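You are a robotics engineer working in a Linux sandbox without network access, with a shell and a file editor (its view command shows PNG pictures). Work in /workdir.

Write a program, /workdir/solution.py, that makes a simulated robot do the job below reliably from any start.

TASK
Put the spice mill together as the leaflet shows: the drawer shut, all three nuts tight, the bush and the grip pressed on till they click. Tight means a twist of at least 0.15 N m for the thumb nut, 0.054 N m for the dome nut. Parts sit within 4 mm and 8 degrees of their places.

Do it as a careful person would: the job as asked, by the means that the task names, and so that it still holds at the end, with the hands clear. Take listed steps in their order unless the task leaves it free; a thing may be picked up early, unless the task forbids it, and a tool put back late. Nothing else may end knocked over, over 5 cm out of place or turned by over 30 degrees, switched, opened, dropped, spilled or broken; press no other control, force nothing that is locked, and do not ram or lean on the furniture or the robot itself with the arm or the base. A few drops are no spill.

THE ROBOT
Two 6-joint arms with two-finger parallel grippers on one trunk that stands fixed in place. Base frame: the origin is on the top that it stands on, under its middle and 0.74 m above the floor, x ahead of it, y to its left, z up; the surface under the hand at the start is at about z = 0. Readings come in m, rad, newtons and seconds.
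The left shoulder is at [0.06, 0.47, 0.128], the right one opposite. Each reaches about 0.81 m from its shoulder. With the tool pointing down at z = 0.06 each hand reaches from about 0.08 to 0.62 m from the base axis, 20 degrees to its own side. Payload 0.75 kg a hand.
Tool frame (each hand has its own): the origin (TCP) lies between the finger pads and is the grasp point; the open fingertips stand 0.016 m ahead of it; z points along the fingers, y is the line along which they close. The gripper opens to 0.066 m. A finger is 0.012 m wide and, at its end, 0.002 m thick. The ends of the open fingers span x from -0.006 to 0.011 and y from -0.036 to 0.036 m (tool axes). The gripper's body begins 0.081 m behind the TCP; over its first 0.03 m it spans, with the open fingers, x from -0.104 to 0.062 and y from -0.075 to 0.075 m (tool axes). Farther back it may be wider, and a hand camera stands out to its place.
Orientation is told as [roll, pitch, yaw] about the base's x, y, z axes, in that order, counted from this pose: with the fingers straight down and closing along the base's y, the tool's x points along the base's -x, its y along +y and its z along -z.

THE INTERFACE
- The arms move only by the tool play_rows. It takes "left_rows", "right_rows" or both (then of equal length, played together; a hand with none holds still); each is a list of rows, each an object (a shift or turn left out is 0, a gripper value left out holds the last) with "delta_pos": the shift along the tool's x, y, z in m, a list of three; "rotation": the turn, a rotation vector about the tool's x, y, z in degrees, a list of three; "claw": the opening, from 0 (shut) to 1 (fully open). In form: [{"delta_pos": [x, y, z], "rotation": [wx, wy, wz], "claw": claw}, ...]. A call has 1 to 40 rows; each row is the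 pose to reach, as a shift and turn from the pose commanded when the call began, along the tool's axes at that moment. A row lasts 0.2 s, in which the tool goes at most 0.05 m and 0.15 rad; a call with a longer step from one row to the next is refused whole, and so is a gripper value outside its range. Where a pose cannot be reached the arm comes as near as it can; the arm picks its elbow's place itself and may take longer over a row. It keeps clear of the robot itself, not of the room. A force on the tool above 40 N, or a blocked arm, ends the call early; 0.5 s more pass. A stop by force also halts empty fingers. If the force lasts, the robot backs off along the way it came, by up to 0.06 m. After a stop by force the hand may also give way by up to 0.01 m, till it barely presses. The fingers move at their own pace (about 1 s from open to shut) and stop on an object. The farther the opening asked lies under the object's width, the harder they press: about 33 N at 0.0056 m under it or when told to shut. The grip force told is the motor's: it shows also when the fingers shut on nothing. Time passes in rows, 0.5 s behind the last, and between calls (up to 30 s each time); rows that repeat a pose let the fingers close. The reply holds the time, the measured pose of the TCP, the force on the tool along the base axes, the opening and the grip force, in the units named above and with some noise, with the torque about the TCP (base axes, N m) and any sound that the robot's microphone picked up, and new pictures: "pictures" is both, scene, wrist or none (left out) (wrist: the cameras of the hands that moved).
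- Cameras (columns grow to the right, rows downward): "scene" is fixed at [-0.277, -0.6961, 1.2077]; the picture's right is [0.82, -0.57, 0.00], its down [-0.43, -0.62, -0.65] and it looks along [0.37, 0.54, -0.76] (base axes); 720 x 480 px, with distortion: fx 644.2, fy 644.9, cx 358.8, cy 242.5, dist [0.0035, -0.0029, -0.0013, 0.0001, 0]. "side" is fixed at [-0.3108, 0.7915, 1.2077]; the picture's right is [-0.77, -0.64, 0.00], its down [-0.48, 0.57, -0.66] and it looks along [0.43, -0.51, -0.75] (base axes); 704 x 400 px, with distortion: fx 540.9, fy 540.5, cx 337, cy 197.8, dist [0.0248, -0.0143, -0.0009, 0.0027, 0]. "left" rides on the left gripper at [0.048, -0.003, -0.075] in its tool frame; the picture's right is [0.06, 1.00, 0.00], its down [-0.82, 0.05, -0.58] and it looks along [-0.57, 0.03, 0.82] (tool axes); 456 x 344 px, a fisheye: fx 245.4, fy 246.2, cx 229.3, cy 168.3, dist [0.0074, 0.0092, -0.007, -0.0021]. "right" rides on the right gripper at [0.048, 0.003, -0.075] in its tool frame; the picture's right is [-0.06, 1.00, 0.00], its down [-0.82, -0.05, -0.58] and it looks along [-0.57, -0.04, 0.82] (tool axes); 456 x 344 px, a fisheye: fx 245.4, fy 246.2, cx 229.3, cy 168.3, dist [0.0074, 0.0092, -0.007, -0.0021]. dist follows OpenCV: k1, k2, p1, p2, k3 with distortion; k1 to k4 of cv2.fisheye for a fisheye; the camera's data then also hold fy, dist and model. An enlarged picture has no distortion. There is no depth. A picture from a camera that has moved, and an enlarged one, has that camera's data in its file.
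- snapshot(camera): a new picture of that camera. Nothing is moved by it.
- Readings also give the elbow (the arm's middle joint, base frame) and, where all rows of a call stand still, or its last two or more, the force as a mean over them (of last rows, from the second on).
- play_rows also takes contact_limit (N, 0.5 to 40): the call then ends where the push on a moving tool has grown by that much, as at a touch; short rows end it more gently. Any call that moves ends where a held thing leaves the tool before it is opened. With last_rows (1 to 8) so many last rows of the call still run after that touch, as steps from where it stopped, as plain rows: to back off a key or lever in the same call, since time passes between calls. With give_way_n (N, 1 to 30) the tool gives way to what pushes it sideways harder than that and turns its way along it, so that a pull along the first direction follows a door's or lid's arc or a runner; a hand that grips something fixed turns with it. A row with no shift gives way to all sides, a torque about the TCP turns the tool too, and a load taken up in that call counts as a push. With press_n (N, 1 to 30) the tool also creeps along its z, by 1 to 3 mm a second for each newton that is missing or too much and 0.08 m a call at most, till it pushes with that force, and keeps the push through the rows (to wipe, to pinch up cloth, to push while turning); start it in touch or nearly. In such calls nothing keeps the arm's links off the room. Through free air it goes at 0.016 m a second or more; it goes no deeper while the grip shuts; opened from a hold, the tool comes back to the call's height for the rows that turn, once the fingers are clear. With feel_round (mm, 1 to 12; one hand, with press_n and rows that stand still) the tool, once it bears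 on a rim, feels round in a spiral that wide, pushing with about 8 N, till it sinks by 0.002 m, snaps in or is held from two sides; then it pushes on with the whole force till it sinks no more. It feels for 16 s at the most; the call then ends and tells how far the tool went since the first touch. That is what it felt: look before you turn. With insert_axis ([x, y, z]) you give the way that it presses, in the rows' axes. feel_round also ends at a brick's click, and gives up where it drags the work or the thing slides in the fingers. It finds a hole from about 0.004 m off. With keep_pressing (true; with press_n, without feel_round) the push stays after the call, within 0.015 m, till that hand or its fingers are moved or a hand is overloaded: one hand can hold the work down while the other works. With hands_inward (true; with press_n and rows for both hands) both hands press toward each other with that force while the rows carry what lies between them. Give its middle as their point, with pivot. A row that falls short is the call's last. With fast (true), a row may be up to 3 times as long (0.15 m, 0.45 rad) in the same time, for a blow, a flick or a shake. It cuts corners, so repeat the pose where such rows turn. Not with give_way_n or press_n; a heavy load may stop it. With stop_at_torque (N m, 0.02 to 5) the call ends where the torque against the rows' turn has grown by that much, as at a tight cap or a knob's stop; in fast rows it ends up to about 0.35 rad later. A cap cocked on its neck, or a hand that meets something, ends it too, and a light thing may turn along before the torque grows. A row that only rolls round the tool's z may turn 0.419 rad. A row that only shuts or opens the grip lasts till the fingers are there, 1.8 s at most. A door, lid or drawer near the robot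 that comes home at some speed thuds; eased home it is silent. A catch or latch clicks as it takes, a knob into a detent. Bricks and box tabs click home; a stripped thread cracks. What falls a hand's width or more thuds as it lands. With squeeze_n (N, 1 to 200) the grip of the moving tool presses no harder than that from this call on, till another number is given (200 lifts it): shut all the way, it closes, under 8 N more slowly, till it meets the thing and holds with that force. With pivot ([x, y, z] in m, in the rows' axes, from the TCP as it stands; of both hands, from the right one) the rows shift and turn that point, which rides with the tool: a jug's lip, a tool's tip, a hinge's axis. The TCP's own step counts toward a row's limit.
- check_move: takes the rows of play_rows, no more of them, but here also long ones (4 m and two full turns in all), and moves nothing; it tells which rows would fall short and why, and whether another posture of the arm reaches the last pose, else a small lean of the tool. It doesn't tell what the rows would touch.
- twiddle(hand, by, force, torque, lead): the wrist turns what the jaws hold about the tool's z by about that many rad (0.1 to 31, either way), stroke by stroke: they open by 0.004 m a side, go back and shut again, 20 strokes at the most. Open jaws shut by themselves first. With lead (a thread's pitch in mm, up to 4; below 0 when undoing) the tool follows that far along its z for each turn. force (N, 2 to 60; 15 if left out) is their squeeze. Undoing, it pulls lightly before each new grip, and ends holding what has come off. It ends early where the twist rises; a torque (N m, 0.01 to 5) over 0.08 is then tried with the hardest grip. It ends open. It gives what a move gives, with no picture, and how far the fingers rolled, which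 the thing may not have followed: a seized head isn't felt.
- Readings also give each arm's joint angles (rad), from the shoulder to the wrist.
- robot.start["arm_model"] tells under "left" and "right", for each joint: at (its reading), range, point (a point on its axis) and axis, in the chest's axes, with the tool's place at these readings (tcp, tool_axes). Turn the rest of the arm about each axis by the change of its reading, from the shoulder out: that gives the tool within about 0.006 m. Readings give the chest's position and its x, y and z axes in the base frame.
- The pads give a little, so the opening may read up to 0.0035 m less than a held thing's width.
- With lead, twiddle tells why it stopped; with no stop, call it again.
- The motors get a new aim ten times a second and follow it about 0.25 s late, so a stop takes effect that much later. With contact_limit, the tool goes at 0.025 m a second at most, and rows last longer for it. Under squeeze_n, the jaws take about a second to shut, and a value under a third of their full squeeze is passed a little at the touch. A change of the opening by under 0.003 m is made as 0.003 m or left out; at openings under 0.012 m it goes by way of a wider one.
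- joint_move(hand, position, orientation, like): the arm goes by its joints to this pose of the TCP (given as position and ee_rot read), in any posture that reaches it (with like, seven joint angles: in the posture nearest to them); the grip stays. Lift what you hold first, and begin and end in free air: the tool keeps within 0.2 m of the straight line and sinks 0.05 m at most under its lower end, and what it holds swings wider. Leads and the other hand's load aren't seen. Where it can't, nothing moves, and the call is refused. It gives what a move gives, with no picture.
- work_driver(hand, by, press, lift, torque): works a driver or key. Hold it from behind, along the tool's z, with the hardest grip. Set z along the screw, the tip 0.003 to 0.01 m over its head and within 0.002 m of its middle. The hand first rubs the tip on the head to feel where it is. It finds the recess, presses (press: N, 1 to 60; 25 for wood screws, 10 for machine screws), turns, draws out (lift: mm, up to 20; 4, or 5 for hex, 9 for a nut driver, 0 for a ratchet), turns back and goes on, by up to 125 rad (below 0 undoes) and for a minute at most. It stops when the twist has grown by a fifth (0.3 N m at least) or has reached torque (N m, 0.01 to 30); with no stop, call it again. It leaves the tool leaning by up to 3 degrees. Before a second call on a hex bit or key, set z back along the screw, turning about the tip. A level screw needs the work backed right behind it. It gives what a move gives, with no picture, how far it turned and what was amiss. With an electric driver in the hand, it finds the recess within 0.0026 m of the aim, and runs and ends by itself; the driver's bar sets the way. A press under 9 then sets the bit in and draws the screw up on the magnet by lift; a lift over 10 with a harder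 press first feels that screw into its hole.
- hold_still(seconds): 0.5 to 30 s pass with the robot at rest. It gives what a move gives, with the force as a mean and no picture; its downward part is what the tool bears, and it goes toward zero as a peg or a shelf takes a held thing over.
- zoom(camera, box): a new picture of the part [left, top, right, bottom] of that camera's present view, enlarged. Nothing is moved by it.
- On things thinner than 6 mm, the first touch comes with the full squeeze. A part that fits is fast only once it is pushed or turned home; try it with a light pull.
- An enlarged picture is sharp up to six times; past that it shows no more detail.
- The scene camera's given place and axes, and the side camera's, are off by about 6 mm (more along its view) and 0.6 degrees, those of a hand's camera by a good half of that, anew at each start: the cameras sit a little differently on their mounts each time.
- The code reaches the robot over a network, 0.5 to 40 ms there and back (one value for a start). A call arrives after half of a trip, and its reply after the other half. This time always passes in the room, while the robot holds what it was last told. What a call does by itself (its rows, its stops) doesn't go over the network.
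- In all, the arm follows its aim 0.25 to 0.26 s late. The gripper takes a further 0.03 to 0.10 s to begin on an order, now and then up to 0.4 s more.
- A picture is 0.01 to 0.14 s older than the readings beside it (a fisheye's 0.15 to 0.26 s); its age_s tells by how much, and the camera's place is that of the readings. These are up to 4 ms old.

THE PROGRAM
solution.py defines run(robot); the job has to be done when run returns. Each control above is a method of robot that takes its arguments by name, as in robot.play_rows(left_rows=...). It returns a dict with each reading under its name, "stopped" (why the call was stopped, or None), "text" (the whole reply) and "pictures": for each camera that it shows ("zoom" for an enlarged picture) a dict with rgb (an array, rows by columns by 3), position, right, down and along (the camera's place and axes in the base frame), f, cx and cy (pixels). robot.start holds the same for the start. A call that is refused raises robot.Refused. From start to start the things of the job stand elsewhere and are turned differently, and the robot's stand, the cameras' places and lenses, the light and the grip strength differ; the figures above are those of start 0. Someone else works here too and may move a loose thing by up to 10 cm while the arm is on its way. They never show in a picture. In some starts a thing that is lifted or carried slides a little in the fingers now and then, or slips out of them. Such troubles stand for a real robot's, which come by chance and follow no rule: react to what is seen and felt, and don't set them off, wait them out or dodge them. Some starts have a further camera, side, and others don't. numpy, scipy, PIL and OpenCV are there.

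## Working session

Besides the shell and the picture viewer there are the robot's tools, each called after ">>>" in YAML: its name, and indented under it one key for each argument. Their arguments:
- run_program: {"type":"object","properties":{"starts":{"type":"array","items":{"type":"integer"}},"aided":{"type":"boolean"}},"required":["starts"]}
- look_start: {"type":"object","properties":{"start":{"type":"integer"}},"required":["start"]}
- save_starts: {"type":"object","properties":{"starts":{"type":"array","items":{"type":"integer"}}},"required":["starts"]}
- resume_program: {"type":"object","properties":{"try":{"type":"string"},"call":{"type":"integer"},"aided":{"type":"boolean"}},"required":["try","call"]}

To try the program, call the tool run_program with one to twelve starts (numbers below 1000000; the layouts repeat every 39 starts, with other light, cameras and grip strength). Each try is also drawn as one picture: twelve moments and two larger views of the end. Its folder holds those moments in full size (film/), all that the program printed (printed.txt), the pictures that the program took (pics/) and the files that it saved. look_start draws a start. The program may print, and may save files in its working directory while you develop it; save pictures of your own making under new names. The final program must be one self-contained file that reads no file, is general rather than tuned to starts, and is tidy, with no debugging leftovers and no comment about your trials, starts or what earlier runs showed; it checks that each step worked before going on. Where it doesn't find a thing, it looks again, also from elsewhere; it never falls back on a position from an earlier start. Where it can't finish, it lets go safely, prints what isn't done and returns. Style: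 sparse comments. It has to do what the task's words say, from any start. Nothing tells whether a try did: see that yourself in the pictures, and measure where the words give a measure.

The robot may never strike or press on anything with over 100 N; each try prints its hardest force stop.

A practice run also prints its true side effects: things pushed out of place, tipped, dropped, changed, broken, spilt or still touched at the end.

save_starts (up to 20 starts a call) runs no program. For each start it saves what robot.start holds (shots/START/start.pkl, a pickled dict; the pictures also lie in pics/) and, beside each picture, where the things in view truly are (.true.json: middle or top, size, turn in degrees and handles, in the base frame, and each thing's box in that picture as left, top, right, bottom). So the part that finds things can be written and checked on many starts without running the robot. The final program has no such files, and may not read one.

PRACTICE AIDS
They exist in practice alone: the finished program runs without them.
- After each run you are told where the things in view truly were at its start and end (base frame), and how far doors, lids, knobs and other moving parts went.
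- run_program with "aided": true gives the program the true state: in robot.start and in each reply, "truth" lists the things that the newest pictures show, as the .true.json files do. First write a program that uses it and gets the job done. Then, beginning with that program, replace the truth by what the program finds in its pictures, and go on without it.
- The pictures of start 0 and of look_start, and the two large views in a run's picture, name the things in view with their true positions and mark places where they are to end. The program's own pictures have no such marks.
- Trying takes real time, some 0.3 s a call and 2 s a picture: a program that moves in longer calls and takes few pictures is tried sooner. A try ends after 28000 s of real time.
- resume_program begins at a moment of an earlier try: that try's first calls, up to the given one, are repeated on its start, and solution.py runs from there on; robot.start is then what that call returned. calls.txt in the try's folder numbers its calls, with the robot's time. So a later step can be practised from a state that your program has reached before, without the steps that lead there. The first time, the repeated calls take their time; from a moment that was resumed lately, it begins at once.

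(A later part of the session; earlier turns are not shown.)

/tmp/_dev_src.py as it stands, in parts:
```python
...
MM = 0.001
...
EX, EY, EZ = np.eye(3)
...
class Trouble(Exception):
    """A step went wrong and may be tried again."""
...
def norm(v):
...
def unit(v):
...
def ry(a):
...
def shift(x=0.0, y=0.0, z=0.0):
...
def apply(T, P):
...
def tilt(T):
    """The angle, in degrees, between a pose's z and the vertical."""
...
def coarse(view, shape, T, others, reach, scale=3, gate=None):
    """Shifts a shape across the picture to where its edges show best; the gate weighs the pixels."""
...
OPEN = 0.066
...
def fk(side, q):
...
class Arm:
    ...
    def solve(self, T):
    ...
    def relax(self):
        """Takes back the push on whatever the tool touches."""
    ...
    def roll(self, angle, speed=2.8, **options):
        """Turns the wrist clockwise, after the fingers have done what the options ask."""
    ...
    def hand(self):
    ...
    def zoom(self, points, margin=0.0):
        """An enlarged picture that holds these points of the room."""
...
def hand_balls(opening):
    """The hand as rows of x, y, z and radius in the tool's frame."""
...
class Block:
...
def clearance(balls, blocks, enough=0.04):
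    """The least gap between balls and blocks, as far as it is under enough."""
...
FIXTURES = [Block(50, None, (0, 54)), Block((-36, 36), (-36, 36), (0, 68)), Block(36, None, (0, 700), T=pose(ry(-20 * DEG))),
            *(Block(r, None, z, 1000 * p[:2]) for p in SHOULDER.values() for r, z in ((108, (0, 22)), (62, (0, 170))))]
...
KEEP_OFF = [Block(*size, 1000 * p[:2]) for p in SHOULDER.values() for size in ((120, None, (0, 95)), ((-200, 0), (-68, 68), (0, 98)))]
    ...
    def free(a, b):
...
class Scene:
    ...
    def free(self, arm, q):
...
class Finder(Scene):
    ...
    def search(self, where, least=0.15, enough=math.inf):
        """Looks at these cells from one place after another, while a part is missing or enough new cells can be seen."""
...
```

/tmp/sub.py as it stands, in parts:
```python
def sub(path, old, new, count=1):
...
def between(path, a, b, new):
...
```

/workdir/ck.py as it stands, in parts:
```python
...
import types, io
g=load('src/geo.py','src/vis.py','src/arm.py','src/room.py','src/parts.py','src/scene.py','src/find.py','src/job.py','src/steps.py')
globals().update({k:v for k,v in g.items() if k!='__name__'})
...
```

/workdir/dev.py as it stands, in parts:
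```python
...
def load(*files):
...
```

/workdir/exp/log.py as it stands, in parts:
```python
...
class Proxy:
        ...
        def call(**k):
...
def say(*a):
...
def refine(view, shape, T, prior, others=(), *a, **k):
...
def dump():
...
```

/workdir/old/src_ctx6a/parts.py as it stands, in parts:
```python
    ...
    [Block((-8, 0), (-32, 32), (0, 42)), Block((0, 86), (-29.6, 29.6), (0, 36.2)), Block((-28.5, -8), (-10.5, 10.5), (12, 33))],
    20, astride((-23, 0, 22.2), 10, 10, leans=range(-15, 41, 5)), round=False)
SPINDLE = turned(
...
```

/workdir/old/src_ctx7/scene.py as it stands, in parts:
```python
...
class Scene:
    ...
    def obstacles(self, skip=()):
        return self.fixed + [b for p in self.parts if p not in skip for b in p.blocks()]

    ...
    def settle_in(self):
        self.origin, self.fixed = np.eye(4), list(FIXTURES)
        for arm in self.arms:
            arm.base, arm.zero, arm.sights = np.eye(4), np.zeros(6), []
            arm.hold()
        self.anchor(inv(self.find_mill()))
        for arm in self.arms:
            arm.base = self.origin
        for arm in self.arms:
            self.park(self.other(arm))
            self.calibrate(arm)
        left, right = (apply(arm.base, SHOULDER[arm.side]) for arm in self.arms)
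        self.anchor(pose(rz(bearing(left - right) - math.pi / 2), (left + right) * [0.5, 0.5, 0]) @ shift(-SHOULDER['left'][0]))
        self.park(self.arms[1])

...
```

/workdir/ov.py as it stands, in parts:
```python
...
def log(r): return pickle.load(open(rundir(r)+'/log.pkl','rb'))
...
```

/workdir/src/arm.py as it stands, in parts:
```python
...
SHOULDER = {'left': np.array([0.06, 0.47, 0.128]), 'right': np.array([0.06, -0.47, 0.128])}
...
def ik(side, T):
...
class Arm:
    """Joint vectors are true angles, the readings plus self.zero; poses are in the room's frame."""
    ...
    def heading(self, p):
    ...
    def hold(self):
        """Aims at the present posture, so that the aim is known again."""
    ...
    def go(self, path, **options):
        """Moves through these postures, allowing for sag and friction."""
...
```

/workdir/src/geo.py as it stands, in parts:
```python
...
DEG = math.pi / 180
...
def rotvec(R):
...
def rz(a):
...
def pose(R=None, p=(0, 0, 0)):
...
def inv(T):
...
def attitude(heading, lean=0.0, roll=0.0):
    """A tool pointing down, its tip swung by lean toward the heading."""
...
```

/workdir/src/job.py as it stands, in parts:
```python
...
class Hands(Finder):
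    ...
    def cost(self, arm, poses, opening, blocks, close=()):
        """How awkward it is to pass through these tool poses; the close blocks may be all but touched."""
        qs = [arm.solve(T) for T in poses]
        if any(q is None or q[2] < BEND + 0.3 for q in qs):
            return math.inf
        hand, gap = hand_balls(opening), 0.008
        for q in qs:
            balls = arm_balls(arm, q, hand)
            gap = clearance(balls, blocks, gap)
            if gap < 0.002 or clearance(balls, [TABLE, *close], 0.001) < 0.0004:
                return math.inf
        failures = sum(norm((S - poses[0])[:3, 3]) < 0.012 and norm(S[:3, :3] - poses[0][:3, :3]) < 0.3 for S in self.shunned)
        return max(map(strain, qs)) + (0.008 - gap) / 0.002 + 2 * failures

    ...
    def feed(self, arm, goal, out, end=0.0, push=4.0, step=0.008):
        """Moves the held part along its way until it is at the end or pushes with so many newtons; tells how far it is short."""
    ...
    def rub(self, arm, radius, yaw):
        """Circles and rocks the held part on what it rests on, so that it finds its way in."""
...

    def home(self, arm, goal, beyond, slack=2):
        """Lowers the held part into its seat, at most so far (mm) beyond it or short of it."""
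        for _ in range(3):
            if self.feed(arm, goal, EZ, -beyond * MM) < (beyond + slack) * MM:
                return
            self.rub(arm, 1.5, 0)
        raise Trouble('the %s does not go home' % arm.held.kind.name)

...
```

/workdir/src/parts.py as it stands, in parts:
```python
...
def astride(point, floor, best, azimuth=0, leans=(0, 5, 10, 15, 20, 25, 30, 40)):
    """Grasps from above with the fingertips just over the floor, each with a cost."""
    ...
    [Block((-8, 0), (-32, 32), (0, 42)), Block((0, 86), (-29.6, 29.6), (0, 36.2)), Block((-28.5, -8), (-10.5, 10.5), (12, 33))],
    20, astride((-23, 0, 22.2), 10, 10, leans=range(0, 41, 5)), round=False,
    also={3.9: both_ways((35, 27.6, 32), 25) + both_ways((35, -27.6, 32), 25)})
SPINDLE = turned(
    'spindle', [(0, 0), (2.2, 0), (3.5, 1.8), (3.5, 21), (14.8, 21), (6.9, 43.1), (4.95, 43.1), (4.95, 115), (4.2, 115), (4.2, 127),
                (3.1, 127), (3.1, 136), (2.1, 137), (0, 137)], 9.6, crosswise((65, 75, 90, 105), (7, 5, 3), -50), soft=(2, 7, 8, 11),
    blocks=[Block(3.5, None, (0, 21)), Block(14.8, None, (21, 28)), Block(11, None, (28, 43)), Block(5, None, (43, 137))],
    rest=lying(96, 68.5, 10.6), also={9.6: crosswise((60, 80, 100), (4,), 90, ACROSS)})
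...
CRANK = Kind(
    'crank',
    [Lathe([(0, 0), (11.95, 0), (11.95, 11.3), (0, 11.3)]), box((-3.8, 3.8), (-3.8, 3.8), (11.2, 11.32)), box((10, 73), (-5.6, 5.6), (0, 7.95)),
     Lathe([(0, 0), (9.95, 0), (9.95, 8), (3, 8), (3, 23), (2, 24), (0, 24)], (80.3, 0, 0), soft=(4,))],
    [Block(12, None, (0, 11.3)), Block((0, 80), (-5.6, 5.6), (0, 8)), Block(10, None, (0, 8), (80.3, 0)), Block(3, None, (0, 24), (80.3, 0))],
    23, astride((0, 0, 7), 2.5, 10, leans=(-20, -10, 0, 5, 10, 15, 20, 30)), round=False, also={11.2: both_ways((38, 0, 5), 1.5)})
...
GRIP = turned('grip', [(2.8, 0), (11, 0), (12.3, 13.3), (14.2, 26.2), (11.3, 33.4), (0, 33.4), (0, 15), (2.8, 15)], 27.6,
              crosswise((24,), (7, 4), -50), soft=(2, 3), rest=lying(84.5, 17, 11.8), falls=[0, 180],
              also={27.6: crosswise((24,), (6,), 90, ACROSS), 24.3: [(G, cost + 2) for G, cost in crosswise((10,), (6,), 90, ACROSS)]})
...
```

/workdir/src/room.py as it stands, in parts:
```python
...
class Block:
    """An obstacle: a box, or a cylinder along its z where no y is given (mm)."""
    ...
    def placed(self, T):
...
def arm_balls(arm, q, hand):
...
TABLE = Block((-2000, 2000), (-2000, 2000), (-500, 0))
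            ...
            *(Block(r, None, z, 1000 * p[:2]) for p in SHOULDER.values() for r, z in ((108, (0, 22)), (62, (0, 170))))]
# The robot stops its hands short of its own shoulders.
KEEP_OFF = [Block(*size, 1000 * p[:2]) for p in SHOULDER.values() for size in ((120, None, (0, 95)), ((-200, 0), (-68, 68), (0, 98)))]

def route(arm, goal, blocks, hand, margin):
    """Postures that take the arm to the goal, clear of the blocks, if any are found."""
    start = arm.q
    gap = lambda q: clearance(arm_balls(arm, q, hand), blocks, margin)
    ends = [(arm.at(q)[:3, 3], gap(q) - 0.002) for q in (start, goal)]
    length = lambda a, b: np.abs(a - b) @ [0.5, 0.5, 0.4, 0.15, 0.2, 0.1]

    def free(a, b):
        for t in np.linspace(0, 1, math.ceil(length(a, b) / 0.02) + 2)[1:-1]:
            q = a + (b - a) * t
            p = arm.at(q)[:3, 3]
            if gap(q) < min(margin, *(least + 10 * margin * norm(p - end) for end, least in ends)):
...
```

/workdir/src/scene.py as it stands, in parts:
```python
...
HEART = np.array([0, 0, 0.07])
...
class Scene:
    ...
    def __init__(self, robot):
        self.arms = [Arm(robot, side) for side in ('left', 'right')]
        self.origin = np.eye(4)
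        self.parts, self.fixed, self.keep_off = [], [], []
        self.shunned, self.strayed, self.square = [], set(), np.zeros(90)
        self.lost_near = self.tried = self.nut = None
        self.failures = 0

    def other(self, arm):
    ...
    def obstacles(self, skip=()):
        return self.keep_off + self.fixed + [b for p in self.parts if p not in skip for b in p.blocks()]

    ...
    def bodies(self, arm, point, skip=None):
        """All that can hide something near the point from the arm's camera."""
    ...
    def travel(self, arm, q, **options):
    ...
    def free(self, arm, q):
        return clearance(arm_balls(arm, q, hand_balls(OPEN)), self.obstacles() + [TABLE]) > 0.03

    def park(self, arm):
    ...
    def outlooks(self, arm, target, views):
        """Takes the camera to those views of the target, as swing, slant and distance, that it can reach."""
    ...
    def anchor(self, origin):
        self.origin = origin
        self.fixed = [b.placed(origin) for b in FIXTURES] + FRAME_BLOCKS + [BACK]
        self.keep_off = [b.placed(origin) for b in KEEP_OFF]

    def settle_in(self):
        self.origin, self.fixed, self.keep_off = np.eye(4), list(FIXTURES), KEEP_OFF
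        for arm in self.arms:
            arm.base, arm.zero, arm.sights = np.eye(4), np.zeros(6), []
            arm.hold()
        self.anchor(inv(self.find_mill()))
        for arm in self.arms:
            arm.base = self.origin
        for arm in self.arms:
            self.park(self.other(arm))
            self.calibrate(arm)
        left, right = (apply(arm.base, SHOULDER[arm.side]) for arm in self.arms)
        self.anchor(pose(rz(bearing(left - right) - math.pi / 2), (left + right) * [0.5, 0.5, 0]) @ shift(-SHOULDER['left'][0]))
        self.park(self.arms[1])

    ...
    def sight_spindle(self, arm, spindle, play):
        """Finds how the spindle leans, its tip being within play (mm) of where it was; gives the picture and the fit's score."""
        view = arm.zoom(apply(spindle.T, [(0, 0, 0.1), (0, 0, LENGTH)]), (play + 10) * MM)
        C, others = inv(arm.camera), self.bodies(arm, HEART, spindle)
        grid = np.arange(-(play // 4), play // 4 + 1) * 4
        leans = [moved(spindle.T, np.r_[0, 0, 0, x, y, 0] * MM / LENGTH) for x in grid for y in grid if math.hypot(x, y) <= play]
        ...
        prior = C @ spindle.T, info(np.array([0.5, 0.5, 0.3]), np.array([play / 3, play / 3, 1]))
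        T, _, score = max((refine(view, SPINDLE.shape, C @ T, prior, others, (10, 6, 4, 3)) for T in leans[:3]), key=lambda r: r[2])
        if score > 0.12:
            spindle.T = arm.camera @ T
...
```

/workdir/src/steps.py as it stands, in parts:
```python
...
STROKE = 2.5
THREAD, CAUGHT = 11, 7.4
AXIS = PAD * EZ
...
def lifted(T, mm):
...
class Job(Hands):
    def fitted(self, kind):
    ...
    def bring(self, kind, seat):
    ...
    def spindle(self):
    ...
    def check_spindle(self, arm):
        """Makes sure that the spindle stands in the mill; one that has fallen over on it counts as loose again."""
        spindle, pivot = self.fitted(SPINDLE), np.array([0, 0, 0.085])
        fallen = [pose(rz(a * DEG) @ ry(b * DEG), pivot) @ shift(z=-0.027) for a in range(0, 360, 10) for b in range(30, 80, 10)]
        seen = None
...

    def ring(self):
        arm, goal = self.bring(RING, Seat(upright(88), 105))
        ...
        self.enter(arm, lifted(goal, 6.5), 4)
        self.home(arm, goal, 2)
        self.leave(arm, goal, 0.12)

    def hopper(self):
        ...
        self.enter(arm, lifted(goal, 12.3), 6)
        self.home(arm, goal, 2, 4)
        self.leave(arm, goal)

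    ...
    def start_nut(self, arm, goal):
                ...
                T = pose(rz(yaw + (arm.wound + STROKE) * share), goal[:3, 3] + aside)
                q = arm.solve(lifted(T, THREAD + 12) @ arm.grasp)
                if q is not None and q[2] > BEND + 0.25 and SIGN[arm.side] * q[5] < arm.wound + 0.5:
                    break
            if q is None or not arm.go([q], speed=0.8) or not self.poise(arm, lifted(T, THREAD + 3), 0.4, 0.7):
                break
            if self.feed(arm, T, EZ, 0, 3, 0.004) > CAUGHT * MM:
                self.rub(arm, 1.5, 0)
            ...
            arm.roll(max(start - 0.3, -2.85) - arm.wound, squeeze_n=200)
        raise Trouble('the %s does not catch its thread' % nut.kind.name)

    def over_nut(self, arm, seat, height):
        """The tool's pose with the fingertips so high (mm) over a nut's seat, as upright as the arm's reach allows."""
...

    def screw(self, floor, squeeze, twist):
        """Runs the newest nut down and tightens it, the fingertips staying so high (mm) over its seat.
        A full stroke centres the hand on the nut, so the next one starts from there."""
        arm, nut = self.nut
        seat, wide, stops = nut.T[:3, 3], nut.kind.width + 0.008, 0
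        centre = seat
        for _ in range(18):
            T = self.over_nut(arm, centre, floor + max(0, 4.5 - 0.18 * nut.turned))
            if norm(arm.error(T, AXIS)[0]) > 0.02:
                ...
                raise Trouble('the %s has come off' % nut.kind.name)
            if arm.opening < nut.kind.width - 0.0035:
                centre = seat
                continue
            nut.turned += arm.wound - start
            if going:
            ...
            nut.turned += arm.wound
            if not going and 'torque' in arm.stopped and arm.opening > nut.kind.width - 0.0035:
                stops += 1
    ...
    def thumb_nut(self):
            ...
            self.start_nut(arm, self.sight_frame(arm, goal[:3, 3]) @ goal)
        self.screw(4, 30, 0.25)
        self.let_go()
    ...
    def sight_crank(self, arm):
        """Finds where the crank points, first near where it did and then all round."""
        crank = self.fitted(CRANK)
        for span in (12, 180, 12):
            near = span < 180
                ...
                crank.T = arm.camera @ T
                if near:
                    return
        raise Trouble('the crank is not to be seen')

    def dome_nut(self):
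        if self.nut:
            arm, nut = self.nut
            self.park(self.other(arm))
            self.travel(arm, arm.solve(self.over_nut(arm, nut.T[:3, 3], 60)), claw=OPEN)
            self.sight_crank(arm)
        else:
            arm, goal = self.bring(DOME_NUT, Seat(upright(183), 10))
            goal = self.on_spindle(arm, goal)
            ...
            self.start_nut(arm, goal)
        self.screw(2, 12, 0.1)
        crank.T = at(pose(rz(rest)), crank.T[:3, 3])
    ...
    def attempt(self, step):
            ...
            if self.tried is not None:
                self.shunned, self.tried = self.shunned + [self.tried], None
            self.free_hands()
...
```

```bash
cd /workdir; awk '$1>=330 && $1<=430' runs/035_start64/trace.txt | grep -v settle | cut -c1-200 | head -30; export OMP_NUM_THREADS=1; cat > t68.py <<'E'
from ov import *
for d in sorted(glob.glob('runs/03[15]_start*')):
    try: L=pickle.load(open(d+'/log.pkl','rb'))
    except Exception: continue
    out=[]; prev={}; call=None
    for e in L:
        if e['tag']=='call': 
            if e['name']=='play_rows': call=e
            if 'out of reach' in e['text']: print('   REACH',d,e['n'],[l[50:130] for l in e['text'].splitlines() if 'out of reach' in l])
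            continue
        z=apply(e['T'],(0,0,0.016))*1000
        if call and 'stop_at_torque' in call['args'] and z[2]>170 and e['side'] in prev:
            out.append('%.0f%+.0f%s'%(prev[e['side']][2]-183,z[2]-prev[e['side']][2],'!' if e['opening']>0.0216 else ''))
        prev[e['side']]=z
    if out: print(d[5:],' '.join(out))
E
python3 t68.py
```

```text
330   TRUE mill drawer [157. 417.  21.] -90.00 0 [0.0, 0.042] 
330        mine [155.86 416.53  20.07]
333   plan drawer 0.7s left final 7.34 [127.09 416.52] [-83.   0.] lean [5, 5]
336   sight drawer 0.42 0.47 [ 0.87  0.91 -0.01] 0.06
350   hold? 0.40 0.41 [ 0.19  0.02 -0.34 -0.02  0.13  0.03]
350   hold 0.40 open 19.00 [ 0.6   0.03  0.4   0.04  0.01 -0.57]
354   feed 2 left 24.01 [-0.44  1.49 24.02 -0.15 -1.21 -0.3 ] F [ 0.3  1.  -1.2]
359   feed 5 left 52.28 [-52.29  -0.43   0.05  -0.95  -0.61  -1.23] F [-4.2 -0.1  2.7]
363   hold? 0.18 0.28 [-1.22  0.04  0.91  0.09 -5.78  0.49]
363   hold 0.28 open 19.00 [ 2.27 -0.1   1.73  0.25 -5.22 -0.66]
377   feed 2 left -0.18 [ 0.52 -2.07 -0.16  0.39 -0.04  0.39] F [-0.4 -0.3  0.6]
387   feed 10 left 0.23 [-0.22  1.65 -0.15  0.9   0.31  0.15] F [-1.3  4.2  0.5]
392   TRUE mill drawer [-52.   1.  33.] -91.00 0 [0.012, 0.054] 
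392        mine [-53.48   1.4   32.72]
392 == 3 shut_drawer t 518.30
395   drawer 0.40 [ 2.66  0.67  0.99 -0.09 -0.04 -0.69] -30.57
417   feed 13 left 2.49 [ 1.51 -1.21 -3.03  1.3   1.33 -2.62] F [-11.    7.7  -0.1]
422   TRUE mill drawer [-22.   0.  33.] -90.00 0 [0.012, 0.054] 
422        mine [-19.31  -3.01  29.28]
425   drawer 0.43 [-2.08 -0.58  0.8   0.11 -0.22 -0.03] -0.57
425 == 4 spindle t 547.30
425   plan spindle 9.4s right final 1.53 [-177.36  249.64] [0. 0.] lean [36, 60]
429   sight spindle 0.33 0.33 [-0.56  1.35 -0.  ] 96.01
031_start39 8-1 7+0 5+2 5+3 2+2 3+0 3-0
031_start41 8-4 6-1 4-0 3-1 3-0 2-1 2+0 2+0 2-0 2-0 2-1
   REACH runs/031_start46 918 ["arm can: row 2 (row 2: the arm would meet the robot's body; short by 0.006 m and"]
031_start46 8-1 6-3 6-1 4-0 4-0 4-1 2-1 1+0 2-0 2-1 2-0 2+0
   REACH runs/031_start51 918 ["arm can: row 2 (row 2: the arm would meet the robot's body; short by 0.004 m and"]
   REACH runs/031_start51 933 ["arm can: row 2 (row 2: the arm would meet the robot's body; short by 0.009 m and"]
   REACH runs/031_start51 936 ["arm can: row 1 (row 1: the arm would meet the robot's body; short by 0.01 m and "]
   REACH runs/031_start51 949 ["arm can: row 1 (row 1: the arm would meet the robot's body; short by 0.004 m and"]
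   REACH runs/031_start51 952 ["arm can: row 1 (row 1: the arm would meet the robot's body; short by 0.015 m and"]
   REACH runs/031_start51 967 ["arm can: row 2 (row 2: the arm would meet the robot's body; short by 0.008 m and"]
   REACH runs/031_start51 983 ["arm can: row 2 (row 2: the arm would meet the robot's body; short by 0.012 m and"]
   REACH runs/031_start51 986 ["arm can: row 1 (row 1: the arm would meet the robot's body; short by 0.009 m and"]
   REACH runs/031_start51 999 ["arm can: row 2 (row 2: the arm would meet the robot's body; short by 0.015 m and"]
   REACH runs/031_start51 1002 ["arm can: row 1 (row 1: the arm would meet the robot's body; short by 0.016 m and"]
   REACH runs/031_start51 1017 ["arm can: row 2 (row 2: the arm would meet the robot's body; short by 0.008 m and"]
031_start51 7-2 6-2 5-1 4-0 4-0 4-0 4-0 3+0 4-0 3-1
031_start58 9-1 7-3 4-0 3+0 3-0 3-0 3-1 1-0 2-1
031_start75 8-1 7-3 4-0 3-0 3-0 3-0 2-0 2-0 2-0 2+0
035_start39 9+1 12-2 10+1
035_start42 10-0 15-4 9-2 9-1 7-1 5+2 3-2! 3-1! 6-2 3+6 3-2! 3+2 2+1 5-3 5+1 2+0
035_start45 10-1 5+1 7-1 5+2 4+0 4+1 2+1 1+5! 3+1 4-1 4-2 1+6 5+0
035_start49 7+0 6+1 4-0 5+1 3-1 3+0 4+0 2-1 1+0
035_start51 7-7 6-2 5-2 6-1 4-0 4-0 4-0 3-0 3+0 3+0
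035_start53 8-1 6+0 7+0 3-1 6-2 3-1 6-2 4-0 4-1 3-1 3-1 2+0
   REACH runs/035_start64 244 ["rm can: row 18 (row 18: the arm would meet the robot's body; short by 0.007 m an"]
   REACH runs/035_start64 246 ["rm can: row 4 (row 4: the arm would meet the robot's body; short by 0.023 m and "]
   REACH runs/035_start64 248 ["rm can: row 1 (row 1: the arm would meet the robot's body; short by 0.023 m and "]
   REACH runs/035_start64 275 ["rm can: row 21 (row 21: the arm would meet the robot's body; short by 0.027 m an"]
   REACH runs/035_start64 277 ["rm can: row 1 (row 1: the arm would meet the robot's body; short by 0.026 m and "]
   REACH runs/035_start64 279 ["rm can: row 1 (row 1: the arm would meet the robot's body; short by 0.016 m and "]
   REACH runs/035_start64 313 ["rm can: row 21 (row 21: the arm would meet the robot's body; short by 0.028 m an"]
   REACH runs/035_start64 315 ["rm can: row 1 (row 1: the arm would meet the robot's body; short by 0.027 m and "]
   REACH runs/035_start64 317 ["rm can: row 1 (row 1: the arm would meet the robot's body; short by 0.023 m and "]
   REACH runs/035_start64 351 ["rm can: row 1 (row 1: the arm would meet the robot's body; short by 0.016 m and "]
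   REACH runs/035_start64 353 ["rm can: row 1 (row 1: the arm would meet the robot's body; short by 0.005 m and "]
   REACH runs/035_start64 360 ["rm can: row 2 (row 2: the arm would meet the robot's body; short by 0.007 m and "]
035_start64 9-1 5-2 7-4 5-3 3-0 2+0 4-2 4-0 4-0 3-1 4-1 1-3!
035_start66 7-1 6-1 5-1 4-1 3-0 1-0 3-1 2+0 2-0 2-0 2-1 1+0 1-1 4-2 2-1 3-1
   REACH runs/035_start72 395 ["rm can: row 2 (row 2: the arm would meet the robot's body; short by 0.015 m and "]
   REACH runs/035_start72 398 ["rm can: row 1 (row 1: the arm would meet the robot's body; short by 0.011 m and "]
035_start72 6-1 7-2 5-1 4-0 4-1 3-1 2-0 2-1 1+1 2-1
035_start77 8-1 5-2 6-1 4-1 3-0 3-0 2-1 0-0 3-0
```

```bash
cd /workdir; ls -lt exp | head -12; grep -l check_move exp/*.py *.py; ls -lt *.py | head -12
```

```text
total 120
-rw-r--r-- 1 agent agent  2392 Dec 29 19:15 drop.py
-rw-r--r-- 1 agent agent  4438 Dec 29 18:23 log.py
-rw-r--r-- 1 agent agent  1147 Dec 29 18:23 truth.py
-rw-r--r-- 1 agent agent  1580 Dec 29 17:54 e12.py
-rw-r--r-- 1 agent agent  4561 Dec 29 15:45 dev.py
-rw-r--r-- 1 agent agent  1720 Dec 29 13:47 mills.py
-rw-r--r-- 1 agent agent  1784 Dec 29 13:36 e11.py
-rw-r--r-- 1 agent agent 41735 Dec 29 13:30 things.py
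-rw-r--r-- 1 agent agent  1098 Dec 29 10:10 e10.py
-rw-r--r-- 1 agent agent  1474 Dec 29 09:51 e9.py
-rw-r--r-- 1 agent agent  1037 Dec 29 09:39 e8.py
exp/e12.py
-rw-r--r-- 1 agent agent    745 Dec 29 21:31 t68.py
-rw-r--r-- 1 agent agent    747 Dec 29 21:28 t67.py
-rw-r--r-- 1 agent agent    735 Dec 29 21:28 t66.py
-rw-r--r-- 1 agent agent    590 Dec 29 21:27 t65.py
-rw-r--r-- 1 agent agent    836 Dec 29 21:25 t64.py
-rw-r--r-- 1 agent agent 125786 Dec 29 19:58 solution.py
-rw-r--r-- 1 agent agent   1535 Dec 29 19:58 t63.py
-rw-r--r-- 1 agent agent    475 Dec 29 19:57 t62.py
-rw-r--r-- 1 agent agent    496 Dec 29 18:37 t61.py
-rw-r--r-- 1 agent agent   1120 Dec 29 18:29 t60.py
-rw-r--r-- 1 agent agent    956 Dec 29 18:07 t56.py
-rw-r--r-- 1 agent agent   1054 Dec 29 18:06 t55.py
```

```bash
cd /workdir; cat exp/e12.py; cat build.sh; ls runs | grep -E "^03[2-3]"; ls runs/032*; cat t56.py t55.py | head -50
```

```text
import pickle, re
def run(robot):
    out = []
    chance = np.random.default_rng(1)
    for side in ('right', 'left'):
        arm = Arm(robot, side)
        arm.hold()
        for heading in (-45, 0, 45, 90, 135):
            a = heading * DEG * SIGN[side]
            S = SHOULDER[side]
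            arm.go([ik(side, pose(attitude(a), [*(S[:2] + 0.24 * rz(a)[:2, 0]), 0.26]))], claw=0.04, rest=2)
            back = inv(fk(side, arm.sent))
            n = 0
            while n < 120:
                b = a + chance.uniform(-25, 25) * DEG
                r, z = chance.uniform(0.12, 0.23), chance.uniform(0.018, 0.04)
                R = attitude(b + chance.uniform(-math.pi, math.pi), chance.uniform(-45, 45) * DEG)
                T = pose(R, [*(S[:2] + r * rz(b)[:2, 0]), z])
                qs = [ik(side, shift(z=h) @ T) for h in (0.16, 0.08, 0)]
                if any(q is None for q in qs) or abs(qs[0][5]) > 2.6: continue
                n += 1
                mid = [fk(side, arm.sent + (qs[0] - arm.sent) * t) for t in (0.25, 0.5, 0.75)]
                rows = [back @ U for U in mid + [shift(z=h) @ T for h in np.linspace(0.16, 0, 17)]]
                rows = [{'delta_pos': D[:3, 3].tolist(), 'rotation': np.degrees(rotvec(D[:3, :3])).tolist()} for D in rows]
                try: text = robot.check_move(**{side + '_rows': rows})['text']
                except robot.Refused as e: text = 'REFUSED ' + str(e)
                out.append((side, T, text))
        arm.go([ik(side, pose(attitude(0), [0.3, S[1], 0.27]))])
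    pickle.dump(out, open('probe.pkl', 'wb'))
#!/bin/bash
cat "$@" > /workdir/solution.py
python3 -m py_compile /workdir/solution.py
032_start0
033_start41
033_start46
calls.txt
film
film.png
pics
printed.txt
probe.pkl
solution.py
from ck import *
import builtins
g['say']=print
job=get('031_start64','2')
L=pickle.load(open('runs/031_start64/log.pkl','rb'))
def upto(n):
    for l in L:
        if l['tag']=='move' and l['n']<=n:
            a=job.arms[l['side']=='right']; a.read,a.sent,a.opening=l['read'],l['sent'],l['opening']
            if l['held']: a.heldT=l['held'][1]
upto(371)
arm=job.arms[0]; d=job.loose(DRAWER)[0]; arm.held=d; arm.grasp=inv(arm.heldT)@arm.T
seat=Seat([shift(-0.033) @ SHUT], 61, -EX)
T=seat.stations(seat.poses[0])[-1]@arm.grasp
hand=np.vstack([hand_balls(arm.opening), as_balls(apply(inv(arm.grasp), DRAWER.points))])
blocks=job.blocks(arm)+[TABLE]
for U in (arm.T,T):
    q=arm.solve(U); B=arm_balls(arm,q,hand)
    print(q,U[:3,3]*1000,sorted((round(clearance(B,[b])*1000),i,(b.T[:3,3]*1000).round().tolist(),(b.half*1000).round().tolist()) for i,b in enumerate(blocks))[:4])
print(job.arms[1].q, job.arms[1].T[:3,3], apply(arm.base,SHOULDER['left']))
from ov import *
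import re
sp=[b.placed(shift(z=0.056)) for b in SPINDLE.blocks]
for d in sorted(glob.glob('runs/031_*')):
    r=os.path.basename(d); L=[l for l in log(r) if l['tag']=='move' and l['held'] and l['held'][0]=='ring' and norm(l['held'][1][:2,3])<0.012 and l['held'][1][2,3]<0.105]
    groups=[]
    for l in L:
        if not groups or l['n']>groups[-1][-1]['n']+25: groups.append([])
        groups[-1].append(l)
    for G in groups:
        l=min(G,key=lambda l:l['held'][1][2,3]); T=l['T']; H=hand_balls(l['opening']+0.001); Bs=np.c_[apply(T,H[:,:3]),H[:,3]]
        D=np.array([b.distance(Bs[:,:3])-Bs[:,3] for b in FRAME_BLOCKS[4:]]); i,j=np.unravel_index(D.argmin(),D.shape)
        print(r,l['n'],l['side'],'ring z %.1f'%(l['held'][1][2,3]*1000),'head %.0f lean %.0f'%(math.degrees(bearing(-T[:3,0])),math.degrees(math.acos(-T[2,2]))),'post %.1f'%(D.min()*1000),H[j]*1000,'spindle %.1f'%(clearance(Bs,sp)*1000),'tip in tool',apply(inv(T),(0,0,.193))*1000, 'posts',apply(inv(T),[(0,.062,.1514),(0,-.062,.1514)]).round(3).ravel()*1000)
```

```bash
cd /workdir; export OMP_NUM_THREADS=1; python3 - <<'E'
from ov import *
import re
for side,q in (('left',[0.76,-0.46,2.67,-0.06,0.97,1.82]),('left',[1.59,0.42,1.46,-0.03,1.24,1.58]),('left',[1.61,0.34,1.51,0.,1.24,1.57])):
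    T=fk(side,np.array(q)); print(T.round(3))
    for op in (0.019,0.027,0.066):
        H=hand_balls(op); B=np.c_[apply(T,H[:,:3]),H[:,3]]
        print(op,[round(clearance(B,[b],0.2)*1000) for b in KEEP_OFF],[round(clearance(B,[b],0.2)*1000) for b in FIXTURES])
P=pickle.load(open('runs/032_start0/probe.pkl','rb'))
print(len(P)); print(P[0][2][:400]); print([p[2][:300] for p in P if 'body' in p[2]][:2])
E
```

```text
[[-0.52 -0.85  0.01  0.18]
 [-0.85  0.52  0.06  0.37]
 [-0.06  0.03 -1.    0.04]
 [ 0.    0.    0.    1.  ]]
0.019 [1, 61, 200, 200] [200, 200, 200, 35, 19, 200, 200]
0.027 [-3, 61, 200, 200] [200, 200, 200, 31, 19, 200, 200]
0.066 [-16, 61, 200, 200] [200, 200, 200, 13, 19, 200, 200]
[[-1.    0.02  0.03  0.06]
 [ 0.02  1.   -0.02  0.  ]
 [-0.03 -0.02 -1.    0.09]
 [ 0.    0.    0.    1.  ]]
0.019 [200, 200, 200, 200] [16, 13, 11, 200, 200, 200, 200]
0.027 [200, 200, 200, 200] [16, 13, 11, 200, 200, 200, 200]
0.066 [200, 200, 200, 200] [19, 13, 11, 200, 200, 200, 200]
[[-1.    0.04 -0.    0.04]
 [ 0.04  1.   -0.05  0.01]
 [-0.   -0.05 -1.    0.11]
 [ 0.    0.    0.    1.  ]]
0.019 [200, 200, 200, 200] [38, 24, 11, 200, 200, 200, 200]
0.027 [200, 200, 200, 200] [38, 24, 11, 200, 200, 200, 200]
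0.066 [200, 200, 200, 200] [38, 26, 11, 200, 200, 200, 200]
1200
every row is in reach
["right hand would fall short: row 13, 14, 15, 16, 17, 18, 19, 20 (row 13: the arm would meet the robot's body; short by 0.006 m and 0.0 rad; no clear posture reaches the last pose from here)", "right hand would fall short: row 14, 15, 16, 17, 18, 19, 20 (row 14: the arm would meet the robot's body; short by 0.013 m and 0.0 rad; no clear posture reaches the last pose from here)"]
```

```bash
cd /workdir; cat > exp/e13.py <<'E'

import pickle, re
def run(robot):
    out = []
    chance = np.random.default_rng(1)
    for side in ('left', 'right'):
        arm = Arm(robot, side)
        arm.hold()
        S = SHOULDER[side]
        for claw in (0.02, 0.066):
            arm.go([ik(side, pose(attitude(arm.heading([0.17, 0.1 * np.sign(S[1])])), [0.17, 0.1 * np.sign(S[1]), 0.27]))], claw=claw, rest=2)
            back = inv(fk(side, arm.sent))
            n = 0
            while n < 200:
                b = chance.uniform(-20, 90) * DEG * np.sign(S[1])
                z = chance.uniform(0.02, 0.07) if n % 2 else chance.uniform(0.05, 0.2)
                R = attitude(chance.uniform(-math.pi, math.pi), chance.uniform(-25, 25) * DEG)
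                Ts = [pose(R, [*(r * rz(b)[:2, 0]), z]) for r in np.linspace(0.2, 0.01, 20)]
                qs = [ik(side, T) for T in Ts]
                if any(q is None for q in qs) or max(abs(q[5]) for q in qs) > 2.7: continue
                n += 1
                mid = [fk(side, arm.sent + (qs[0] - arm.sent) * t) for t in (0.25, 0.5, 0.75)]
                rows = [back @ U for U in mid + Ts]
                rows = [{'delta_pos': D[:3, 3].tolist(), 'rotation': np.degrees(rotvec(D[:3, :3])).tolist()} for D in rows]
                try: text = robot.check_move(**{side + '_rows': rows})['text']
                except robot.Refused as e: text = 'REFUSED ' + str(e)
                out.append((side, claw, Ts, text))
        arm.go([ik(side, pose(attitude(0), [0.3, S[1], 0.27]))])
    pickle.dump(out, open('probe.pkl', 'wb'))
E
./build.sh src/geo.py src/vis.py src/arm.py exp/e13.py
```

```text
(no output)
```

>>> run_program:
  starts: [0]
  aided: true

```text
start 0: the program ran to its end; ended at 35 s after 808 calls; force stops 0; side effects: none; picture: runs/036_start0/film.png
truly, at the start (base frame, m): mill drawer middle [0.104, 0.1, 0.021], turned -91.0 degrees; grinding spindle middle [0.306, 0.481, 0.01], turned 40.0 degrees; grinding ring middle [0.201, -0.002, 0.01], turned -79.0 degrees; brass hopper middle [0.101, 0.286, 0.018], turned -2.0 degrees; mill bridge middle [0.378, 0.332, 0.006], turned 153.0 degrees; spacer middle [0.274, -0.114, 0.006], turned -139.0 degrees; notched collar middle [0.211, -0.126, 0.005], turned 119.0 degrees; mill crank middle [0.392, -0.149, 0.012], turned 67.0 degrees; thumb nut middle [0.44, -0.027, 0.007], turned 46.0 degrees; thumb nut middle [0.44, -0.36, 0.007], turned -18.0 degrees; nylon bush middle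 [0.197, -0.062, 0.009], turned 127.0 degrees; dome nut middle [0.237, -0.208, 0.01], turned -45.0 degrees; crank grip middle [0.329, -0.413, 0.013], turned -1.0 degrees; spindle block middle [0.445, 0.2, 0.011], turned -90.0 degrees; split peas jar middle [0.715, 0.65, 0.09], turned -85.0 degrees
truly, at the end (base frame, m): mill drawer middle [0.104, 0.1, 0.021], turned -91.0 degrees; grinding spindle middle [0.306, 0.481, 0.01], turned 40.0 degrees; grinding ring middle [0.201, -0.002, 0.01], turned -79.0 degrees; brass hopper middle [0.101, 0.286, 0.018], turned -2.0 degrees; mill bridge middle [0.378, 0.332, 0.006], turned 153.0 degrees; spacer middle [0.274, -0.114, 0.006], turned -139.0 degrees; notched collar middle [0.211, -0.126, 0.005], turned 119.0 degrees; mill crank middle [0.392, -0.149, 0.012], turned 67.0 degrees; thumb nut middle [0.44, -0.027, 0.007], turned 46.0 degrees; thumb nut middle [0.44, -0.36, 0.007], turned -18.0 degrees; nylon bush middle [0.197, -0.062, 0.009], turned 127.0 degrees; dome nut middle [0.237, -0.208, 0.01], turned -45.0 degrees; crank grip middle [0.329, -0.413, 0.013], turned -1.0 degrees; spindle block middle [0.445, 0.2, 0.011], turned -90.0 degrees
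```

```bash
cd /workdir; export OMP_NUM_THREADS=1; cat > t69.py <<'E'
from ov import *
import re
from scipy.optimize import least_squares
P=pickle.load(open('runs/036_start0/probe.pkl','rb'))
B=[];free=[]
for side,claw,Ts,text in P:
    m=re.search(r"\(row (\d+): the arm would meet the robot's body; short by ([\d.]+) m and ([\d.]+) rad",text)
    if not m:
        if 'every' in text: free.append((claw,Ts[-1]))
        continue
    i=int(m.group(1))-4; s=float(m.group(2))
    if i<1: continue
    T=Ts[i].copy(); d=unit(Ts[i-1][:3,3]-T[:3,3]); T[:3,3]+=d*0.005
    B.append((claw,T,s,side))
print(len(B),len(free), np.percentile([b[2] for b in B],[0,25,50,75,100]))
def hb(claw,T):
    H=hand_balls(claw); return np.c_[apply(T,H[:,:3]),H[:,3]]
for claw in (0.02,0.066):
  for lo,hi in ((0.02,0.04),(0.04,0.06),(0.06,0.08),(0.08,0.11),(0.11,0.2)):
    S=[b for b in B if b[0]==claw and lo<b[1][2,3]<=hi]
    print(claw,lo,hi,len(S),'r',np.percentile([norm(b[1][:2,3])*1000 for b in S],[0,25,50,75,100]).round(),'clear',np.percentile([clearance(hb(claw,b[1]),FIXTURES[:3],0.2)*1000 for b in S],[0,25,50,75,95,100]).round())
pickle.dump(B,open('/tmp/B.pkl','wb'))
E
python3 t69.py
```

```text
782 16 [0.   0.01 0.01 0.01 0.01]
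0.02 0.02 0.04 94 r [ 55.  75.  85.  95. 175.] clear [-47.  -1.   2.   7.  17.  20.]
0.02 0.04 0.06 83 r [ 65.  75.  85.  95. 155.] clear [-45.  -2.   3.   8.  14.  19.]
0.02 0.06 0.08 64 r [ 45.  55.  65.  85. 155.] clear [-29.  -4.  -0.   7.  16.  20.]
0.02 0.08 0.11 37 r [ 45.  55.  65.  85. 145.] clear [-30.   1.   8.  12.  22.  25.]
0.02 0.11 0.2 116 r [ 15.  32.  45.  58. 125.] clear [-36.   8.  14.  18.  23.  28.]
0.066 0.02 0.04 81 r [ 55.  85.  95. 105. 175.] clear [-12.  -1.   1.   4.   7.  20.]
0.066 0.04 0.06 92 r [ 55.  85.  90.  95. 165.] clear [-52.  -1.   1.   4.  10.  16.]
0.066 0.06 0.08 71 r [ 35.  65.  85.  85. 145.] clear [-19.  -2.   1.   7.  12.  14.]
0.066 0.08 0.11 36 r [ 35.  55.  65.  85. 115.] clear [-51.   1.   7.  11.  16.  17.]
0.066 0.11 0.2 108 r [ 15.  35.  55.  65. 145.] clear [-31.   4.  12.  16.  21.  27.]
```

```bash
cd /workdir; cp -r src old/src_ctx8; cat > /tmp/e1.py <<'E'
exec(open('/tmp/sub.py').read())
R,J,S,C,P='src/room.py','src/job.py','src/steps.py','src/scene.py','src/parts.py'
between(R,'# The robot stops its hands short','def route','''# The robot stops its hands short of its own body.
KEEP_OFF = [Block(60, None, (0, 78)), Block(51, None, (0, 700), T=pose(ry(-20 * DEG))),
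            *(Block(*size, 1000 * p[:2]) for p in SHOULDER.values() for size in ((120, None, (0, 95)), ((-200, 0), (-68, 68), (0, 98))))]


def leeway(arm, q, hand, blocks, enough):
    """The least gap round the arm; the robot's own limits go by its readings."""
    as_read = np.c_[apply(fk(arm.side, q - arm.zero), hand[:, :3]), hand[:, 3]]
    return clearance(arm_balls(arm, q, hand), blocks, clearance(as_read, KEEP_OFF, enough))


''')
sub(R,"gap = lambda q: clearance(arm_balls(arm, q, hand), blocks, margin)","gap = lambda q: leeway(arm, q, hand, blocks, margin)")
sub(J,'''            balls = arm_balls(arm, q, hand)
            gap = clearance(balls, blocks, gap)
            if gap < 0.002 or clearance(balls, [TABLE, *close], 0.001) < 0.0004:''','''            gap = leeway(arm, q, hand, blocks, gap)
            if gap < 0.002 or clearance(arm_balls(arm, q, hand), [TABLE, *close], 0.001) < 0.0004:''')
sub(C,"self.parts, self.fixed, self.keep_off = [], [], []","self.parts, self.fixed = [], []")
sub(C,"return self.keep_off + self.fixed +","return self.fixed +")
sub(C,"return clearance(arm_balls(arm, q, hand_balls(OPEN)), self.obstacles() + [TABLE]) > 0.03","return leeway(arm, q, hand_balls(OPEN), self.obstacles() + [TABLE], 0.04) > 0.03")
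sub(C,"        self.keep_off = [b.placed(origin) for b in KEEP_OFF]\n","")
sub(C,"self.origin, self.fixed, self.keep_off = np.eye(4), list(FIXTURES), KEEP_OFF","self.origin, self.fixed = np.eye(4), list(FIXTURES)")
sub(P,"astride((-23, 0, 22.2), 10, 10, leans=range(0, 41, 5))","astride((-23, 0, 22.2), 10, 10, leans=range(-15, 41, 5))")
sub(C,'''        T, _, score = max((refine(view, SPINDLE.shape, C @ T, prior, others, (10, 6, 4, 3)) for T in leans[:3]), key=lambda r: r[2])
''','''        fits = [refine(view, SPINDLE.shape, C @ T, prior, others, (10, 6, 4, 3)) for T in (spindle.T, *leans[:3])]
        T, _, score = max(fits, key=lambda f: f[2] / (1 + tilt(arm.camera @ f[0]) / 15))
''')
between(S,"        spindle, pivot = self.fitted(SPINDLE), np.array","    def ring(",'''        spindle, pivot, shots = self.fitted(SPINDLE), np.array([0, 0, 0.085]), []
        for _ in self.outlooks(arm, pivot + 0.05 * EZ, ((0, 38, 0.24), (35, 35, 0.24), (-35, 35, 0.24), (0, 55, 0.3))):
            if self.sight_spindle(arm, spindle, 12)[1] > 0.2:
                return
            shots.append((arm.zoom([pivot + 0.03 * EZ], 0.11), inv(arm.camera), self.bodies(arm, HEART, spindle)))
        shown = lambda T: sum(coarse(view, SPINDLE.shape, C @ T, others, 12)[1] for view, C, others in shots)
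        fallen = max((pose(rz(a * DEG) @ ry(b * DEG), pivot) @ shift(z=-0.027) for a in range(0, 360, 10) for b in range(30, 80, 10)), key=shown)
        say('  fallen?', len(shots), shown(spindle.T), shown(fallen), tilt(fallen))
        if len(shots) > 1 and shown(fallen) > 1.2 * shown(spindle.T):
            spindle.T, spindle.fitted = fallen, False
            raise Trouble('the spindle has fallen over')

''')
between(S,"            if self.feed(arm, T, EZ, 0, 3, 0.004) > CAUGHT * MM:","        raise Trouble('the %s does not catch",'''            depth = self.feed(arm, T, EZ, 0, 3, 0.004)
            for radius in (1.5, 2.5):
                if depth > ON_THREAD * MM:
                    self.rub(arm, radius, 0)
                    depth = self.feed(arm, T, EZ, 0, 3, 0.003)
            if depth < (ON_CHAMFER + 0.2 * k) * MM:
                arm.roll(STROKE - arm.wound, squeeze_n=10, stop_at_torque=0.1)
                say('  caught', self.depth(arm, goal, EZ) * 1000)
                arm.relax()
                nut.T, nut.fitted = goal, True
                self.nut, arm.held, arm.carrying = (arm, nut), None, None
                return
''')
sub(S,"THREAD, CAUGHT = 11, 7.4","# A nut's height (mm) over its seat, when it meets its thread's tip and once that has entered it.\nON_TIP, ON_CHAMFER, ON_THREAD = 11, 9.6, 7.6")
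sub(S,"lifted(T, THREAD + 12)","lifted(T, ON_TIP + 11)")
sub(S,"lifted(T, THREAD + 3)","lifted(T, ON_TIP + 3)")
sub(S,'''    def screw(self, floor, squeeze, twist):
        """Runs the newest nut down and tightens it, the fingertips staying so high (mm) over its seat.
        A full stroke centres the hand on the nut, so the next one starts from there."""''','''    def screw(self, squeeze, twist):
        """Runs the newest nut down and tightens it. A full stroke centres the hand on the nut, so the next one starts from there."""''')
sub(S,"        centre = seat\n        for _ in range(18):","        centre, floor = seat, 4\n        on_nut = lambda: nut.kind.width - 0.0035 < arm.opening < nut.kind.width + 0.0002\n        for _ in range(20):")
sub(S,'''            if arm.opening < nut.kind.width - 0.0035:
                centre = seat
                continue
''','''            if not on_nut():
                centre, floor = seat, floor + np.sign(arm.opening - nut.kind.width)
                continue
''')
sub(S,"and 'torque' in arm.stopped and arm.opening > nut.kind.width - 0.0035:","and 'torque' in arm.stopped and on_nut():")
sub(S,"self.screw(4, 30, 0.25)","self.screw(30, 0.25)")
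sub(S,"self.screw(2, 12, 0.1)","self.screw(12, 0.1)")
sub(J,"def home(self, arm, goal, beyond, slack=2):","def home(self, arm, goal, beyond, slack=3.5):")
sub(S,"self.home(arm, goal, 2, 4)","self.home(arm, goal, 2)")
sub(S,'''                if near:
                    return
        raise Trouble('the crank is not to be seen')
''','''                if near:
                    return True
        return False

    def find_crank(self):
        for arm in sorted(self.arms, key=lambda arm: norm(arm.T[:2, 3])):
            self.park(self.other(arm))
            for _ in self.outlooks(arm, self.fitted(CRANK).T[:3, 3], ((0, 35, 0.24), (25, 45, 0.26), (-25, 45, 0.26))):
                if self.sight_crank(arm):
                    return
        raise Trouble('the crank is not to be seen')
''')
sub(S,'''            arm, nut = self.nut
            self.park(self.other(arm))
            self.travel(arm, arm.solve(self.over_nut(arm, nut.T[:3, 3], 60)), claw=OPEN)
            self.sight_crank(arm)
        else:''','''            self.find_crank()
            arm = self.nut[0]
        else:''')
sub(S,'''        crank = self.fitted(CRANK)
        arm, goal = self.bring(GRIP''','''        self.find_crank()
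        crank = self.fitted(CRANK)
        arm, goal = self.bring(GRIP''')
sub(S,"self.shunned + [self.tried], None","self.shunned + [self.tried] * (1 + self.failures), None")
E
python3 /tmp/e1.py; sed -i 's/    if not hasattr(job, .strayed.):/    if False:/' exp/log.py; grep -n "keep_off" src/*.py exp/*.py t25.py t60.py ck.py; grep -h "roll" runs/035_start*/trace.txt | awk '{print $NF}' | sort -n | uniq -c | awk '{printf "%s:%s ", $2,$1}'; cat t25.py
```

```text
exp/log.py:84:        job.strayed, job.lost_near, job.keep_off = set(), None, [b.placed(job.origin) for b in KEEP_OFF]
0.00:1 19.80:1 19.90:1 20.20:4 20.30:2 20.40:10 20.50:25 20.60:30 20.70:9 20.80:8 20.90:5 21.00:1 21.10:5 21.20:1 21.30:7 21.40:5 21.50:4 21.80:1 22.00:3 22.10:1 23.00:1 24.60:2 24.70:5 24.80:5 24.90:3 25.00:2 25.10:3 25.20:42 25.30:36 25.40:20 25.50:25 25.60:8 25.70:4 25.80:2 25.90:1 26.00:5 26.10:2 26.20:5 26.30:5 26.40:6 26.50:2 """offline plan over all layouts"""
from ck import *
import multiprocessing as mp
exec(open('exp/mills.py').read()); 
src=open('exp/log.py').read(); exec(src[src.index('TRUE_NAMES'):]); exec(open('exp/truth.py').read())
def truth(s):
    names={}
    for f in glob.glob('shots/%d/pics/*.true.json'%s):
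        d=json.load(open(f)); d=d if isinstance(d,list) else d.get('things')
        for t in d: names[(t['name'],tuple(t['centre']))]=t
    return list(names.values())
def setup(s,seed=0):
    st=pickle.load(open('shots/%d/start.pkl'%s,'rb'))
    job=Job(types.SimpleNamespace(start=st)); things=truth(s); W=true_mill(things)
    rng=np.random.default_rng(s+seed*100)
    job.anchor(inv(W))
    for a in job.arms: a.base=inv(W)@shift(*rng.normal(0,0.005,2))
    job.parts=true_parts(things,W)

    job.fixed[-1]=LEAFLET.placed(shift(0.22,0.05))
    for t in things:
        if t['name'] == 'leaflet': job.fixed[-1] = LEAFLET.placed(inv(W) @ pose(rz((t['yaw'] + 90) * DEG), [*t['centre'][:2], 0]) @ shift(-0.095))
    job.cells=apply(job.origin,CELLS); job.clean=np.ones(len(CELLS),bool)
    return job
SEATS=[(DRAWER, Seat([shift(-0.033) @ SHUT], 61, -EX)),(SPINDLE, Seat(upright(56), 40)),(RING, Seat(upright(88), 105)),(HOPPER, Seat(upright(94.5), 99)),
 (BRIDGE, Seat([shift(z=0.1323) @ pose(rz(a * DEG)) for a in (90, -90)], 61)),(THUMB_NUT, Seat(upright(140.4, 62), 12)),(THUMB_NUT, Seat(upright(140.4, -62), 12)),
 (BUSH,Seat(upright(135),59)),(SPACER,Seat(upright(151),43)),(COLLAR,Seat(upright(162),32)),(CRANK,Seat([shift(z=0.171)@pose(rz(a*DEG)) for a in (-120,-30,60,150)],23)),(DOME_NUT,Seat(upright(183),10)),
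 (GRIP,Seat(upright(177,-80.5),17))]
def one(s):
    job=setup(s); out=[]; t0=time.process_time()
    for kind,seat in SEATS:
        part=min(job.loose(kind), key=lambda p: norm(p.middle - 5 * seat.poses[0][:3, 3])); txt=kind.name[:2]
        try:
            for k in range(6):
                p,w,final=job.plan(part,seat); p.T=w.goal
                txt+=':%s%s%.0f'%('' if p is part else '['+p.kind.name[:3]+']',w.arm.side[0].upper(),w.cost)
                if final: break
        except Trouble as e: txt+=':FAIL'; part.T=seat.poses[0]
        part.fitted=True; out.append(txt)
        if kind is DRAWER: part.T=SHUT
        if kind is DOME_NUT: job.fitted(CRANK).T=shift(z=0.171)@pose(rz(AWAY))
    grip=job.fitted(GRIP); a=AWAY; goal=grip.T; blocks=job.obstacles([grip])
    tools = [pinch(goal[:3, 3] / MM + 24 * EZ, attitude(a + math.pi + swing * DEG, lean * DEG), 5) for swing in (0, -20, 20, 180) for lean in range(0, 41, 5)]
    out.append('aim %.1f'%(3+min(job.cost(arm, [T, lifted(T, 45)], OPEN, blocks) + 3 * T[2, 2] for arm in job.arms for T in tools)))
    return '%d %.0fs '%(s,time.process_time()-t0)+' '.join(out)
if __name__=='__main__':
    with mp.Pool(2) as P:
        for r in P.imap(one,[int(a) for a in sys.argv[1:]] or range(39)): print(r,flush=True)
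```

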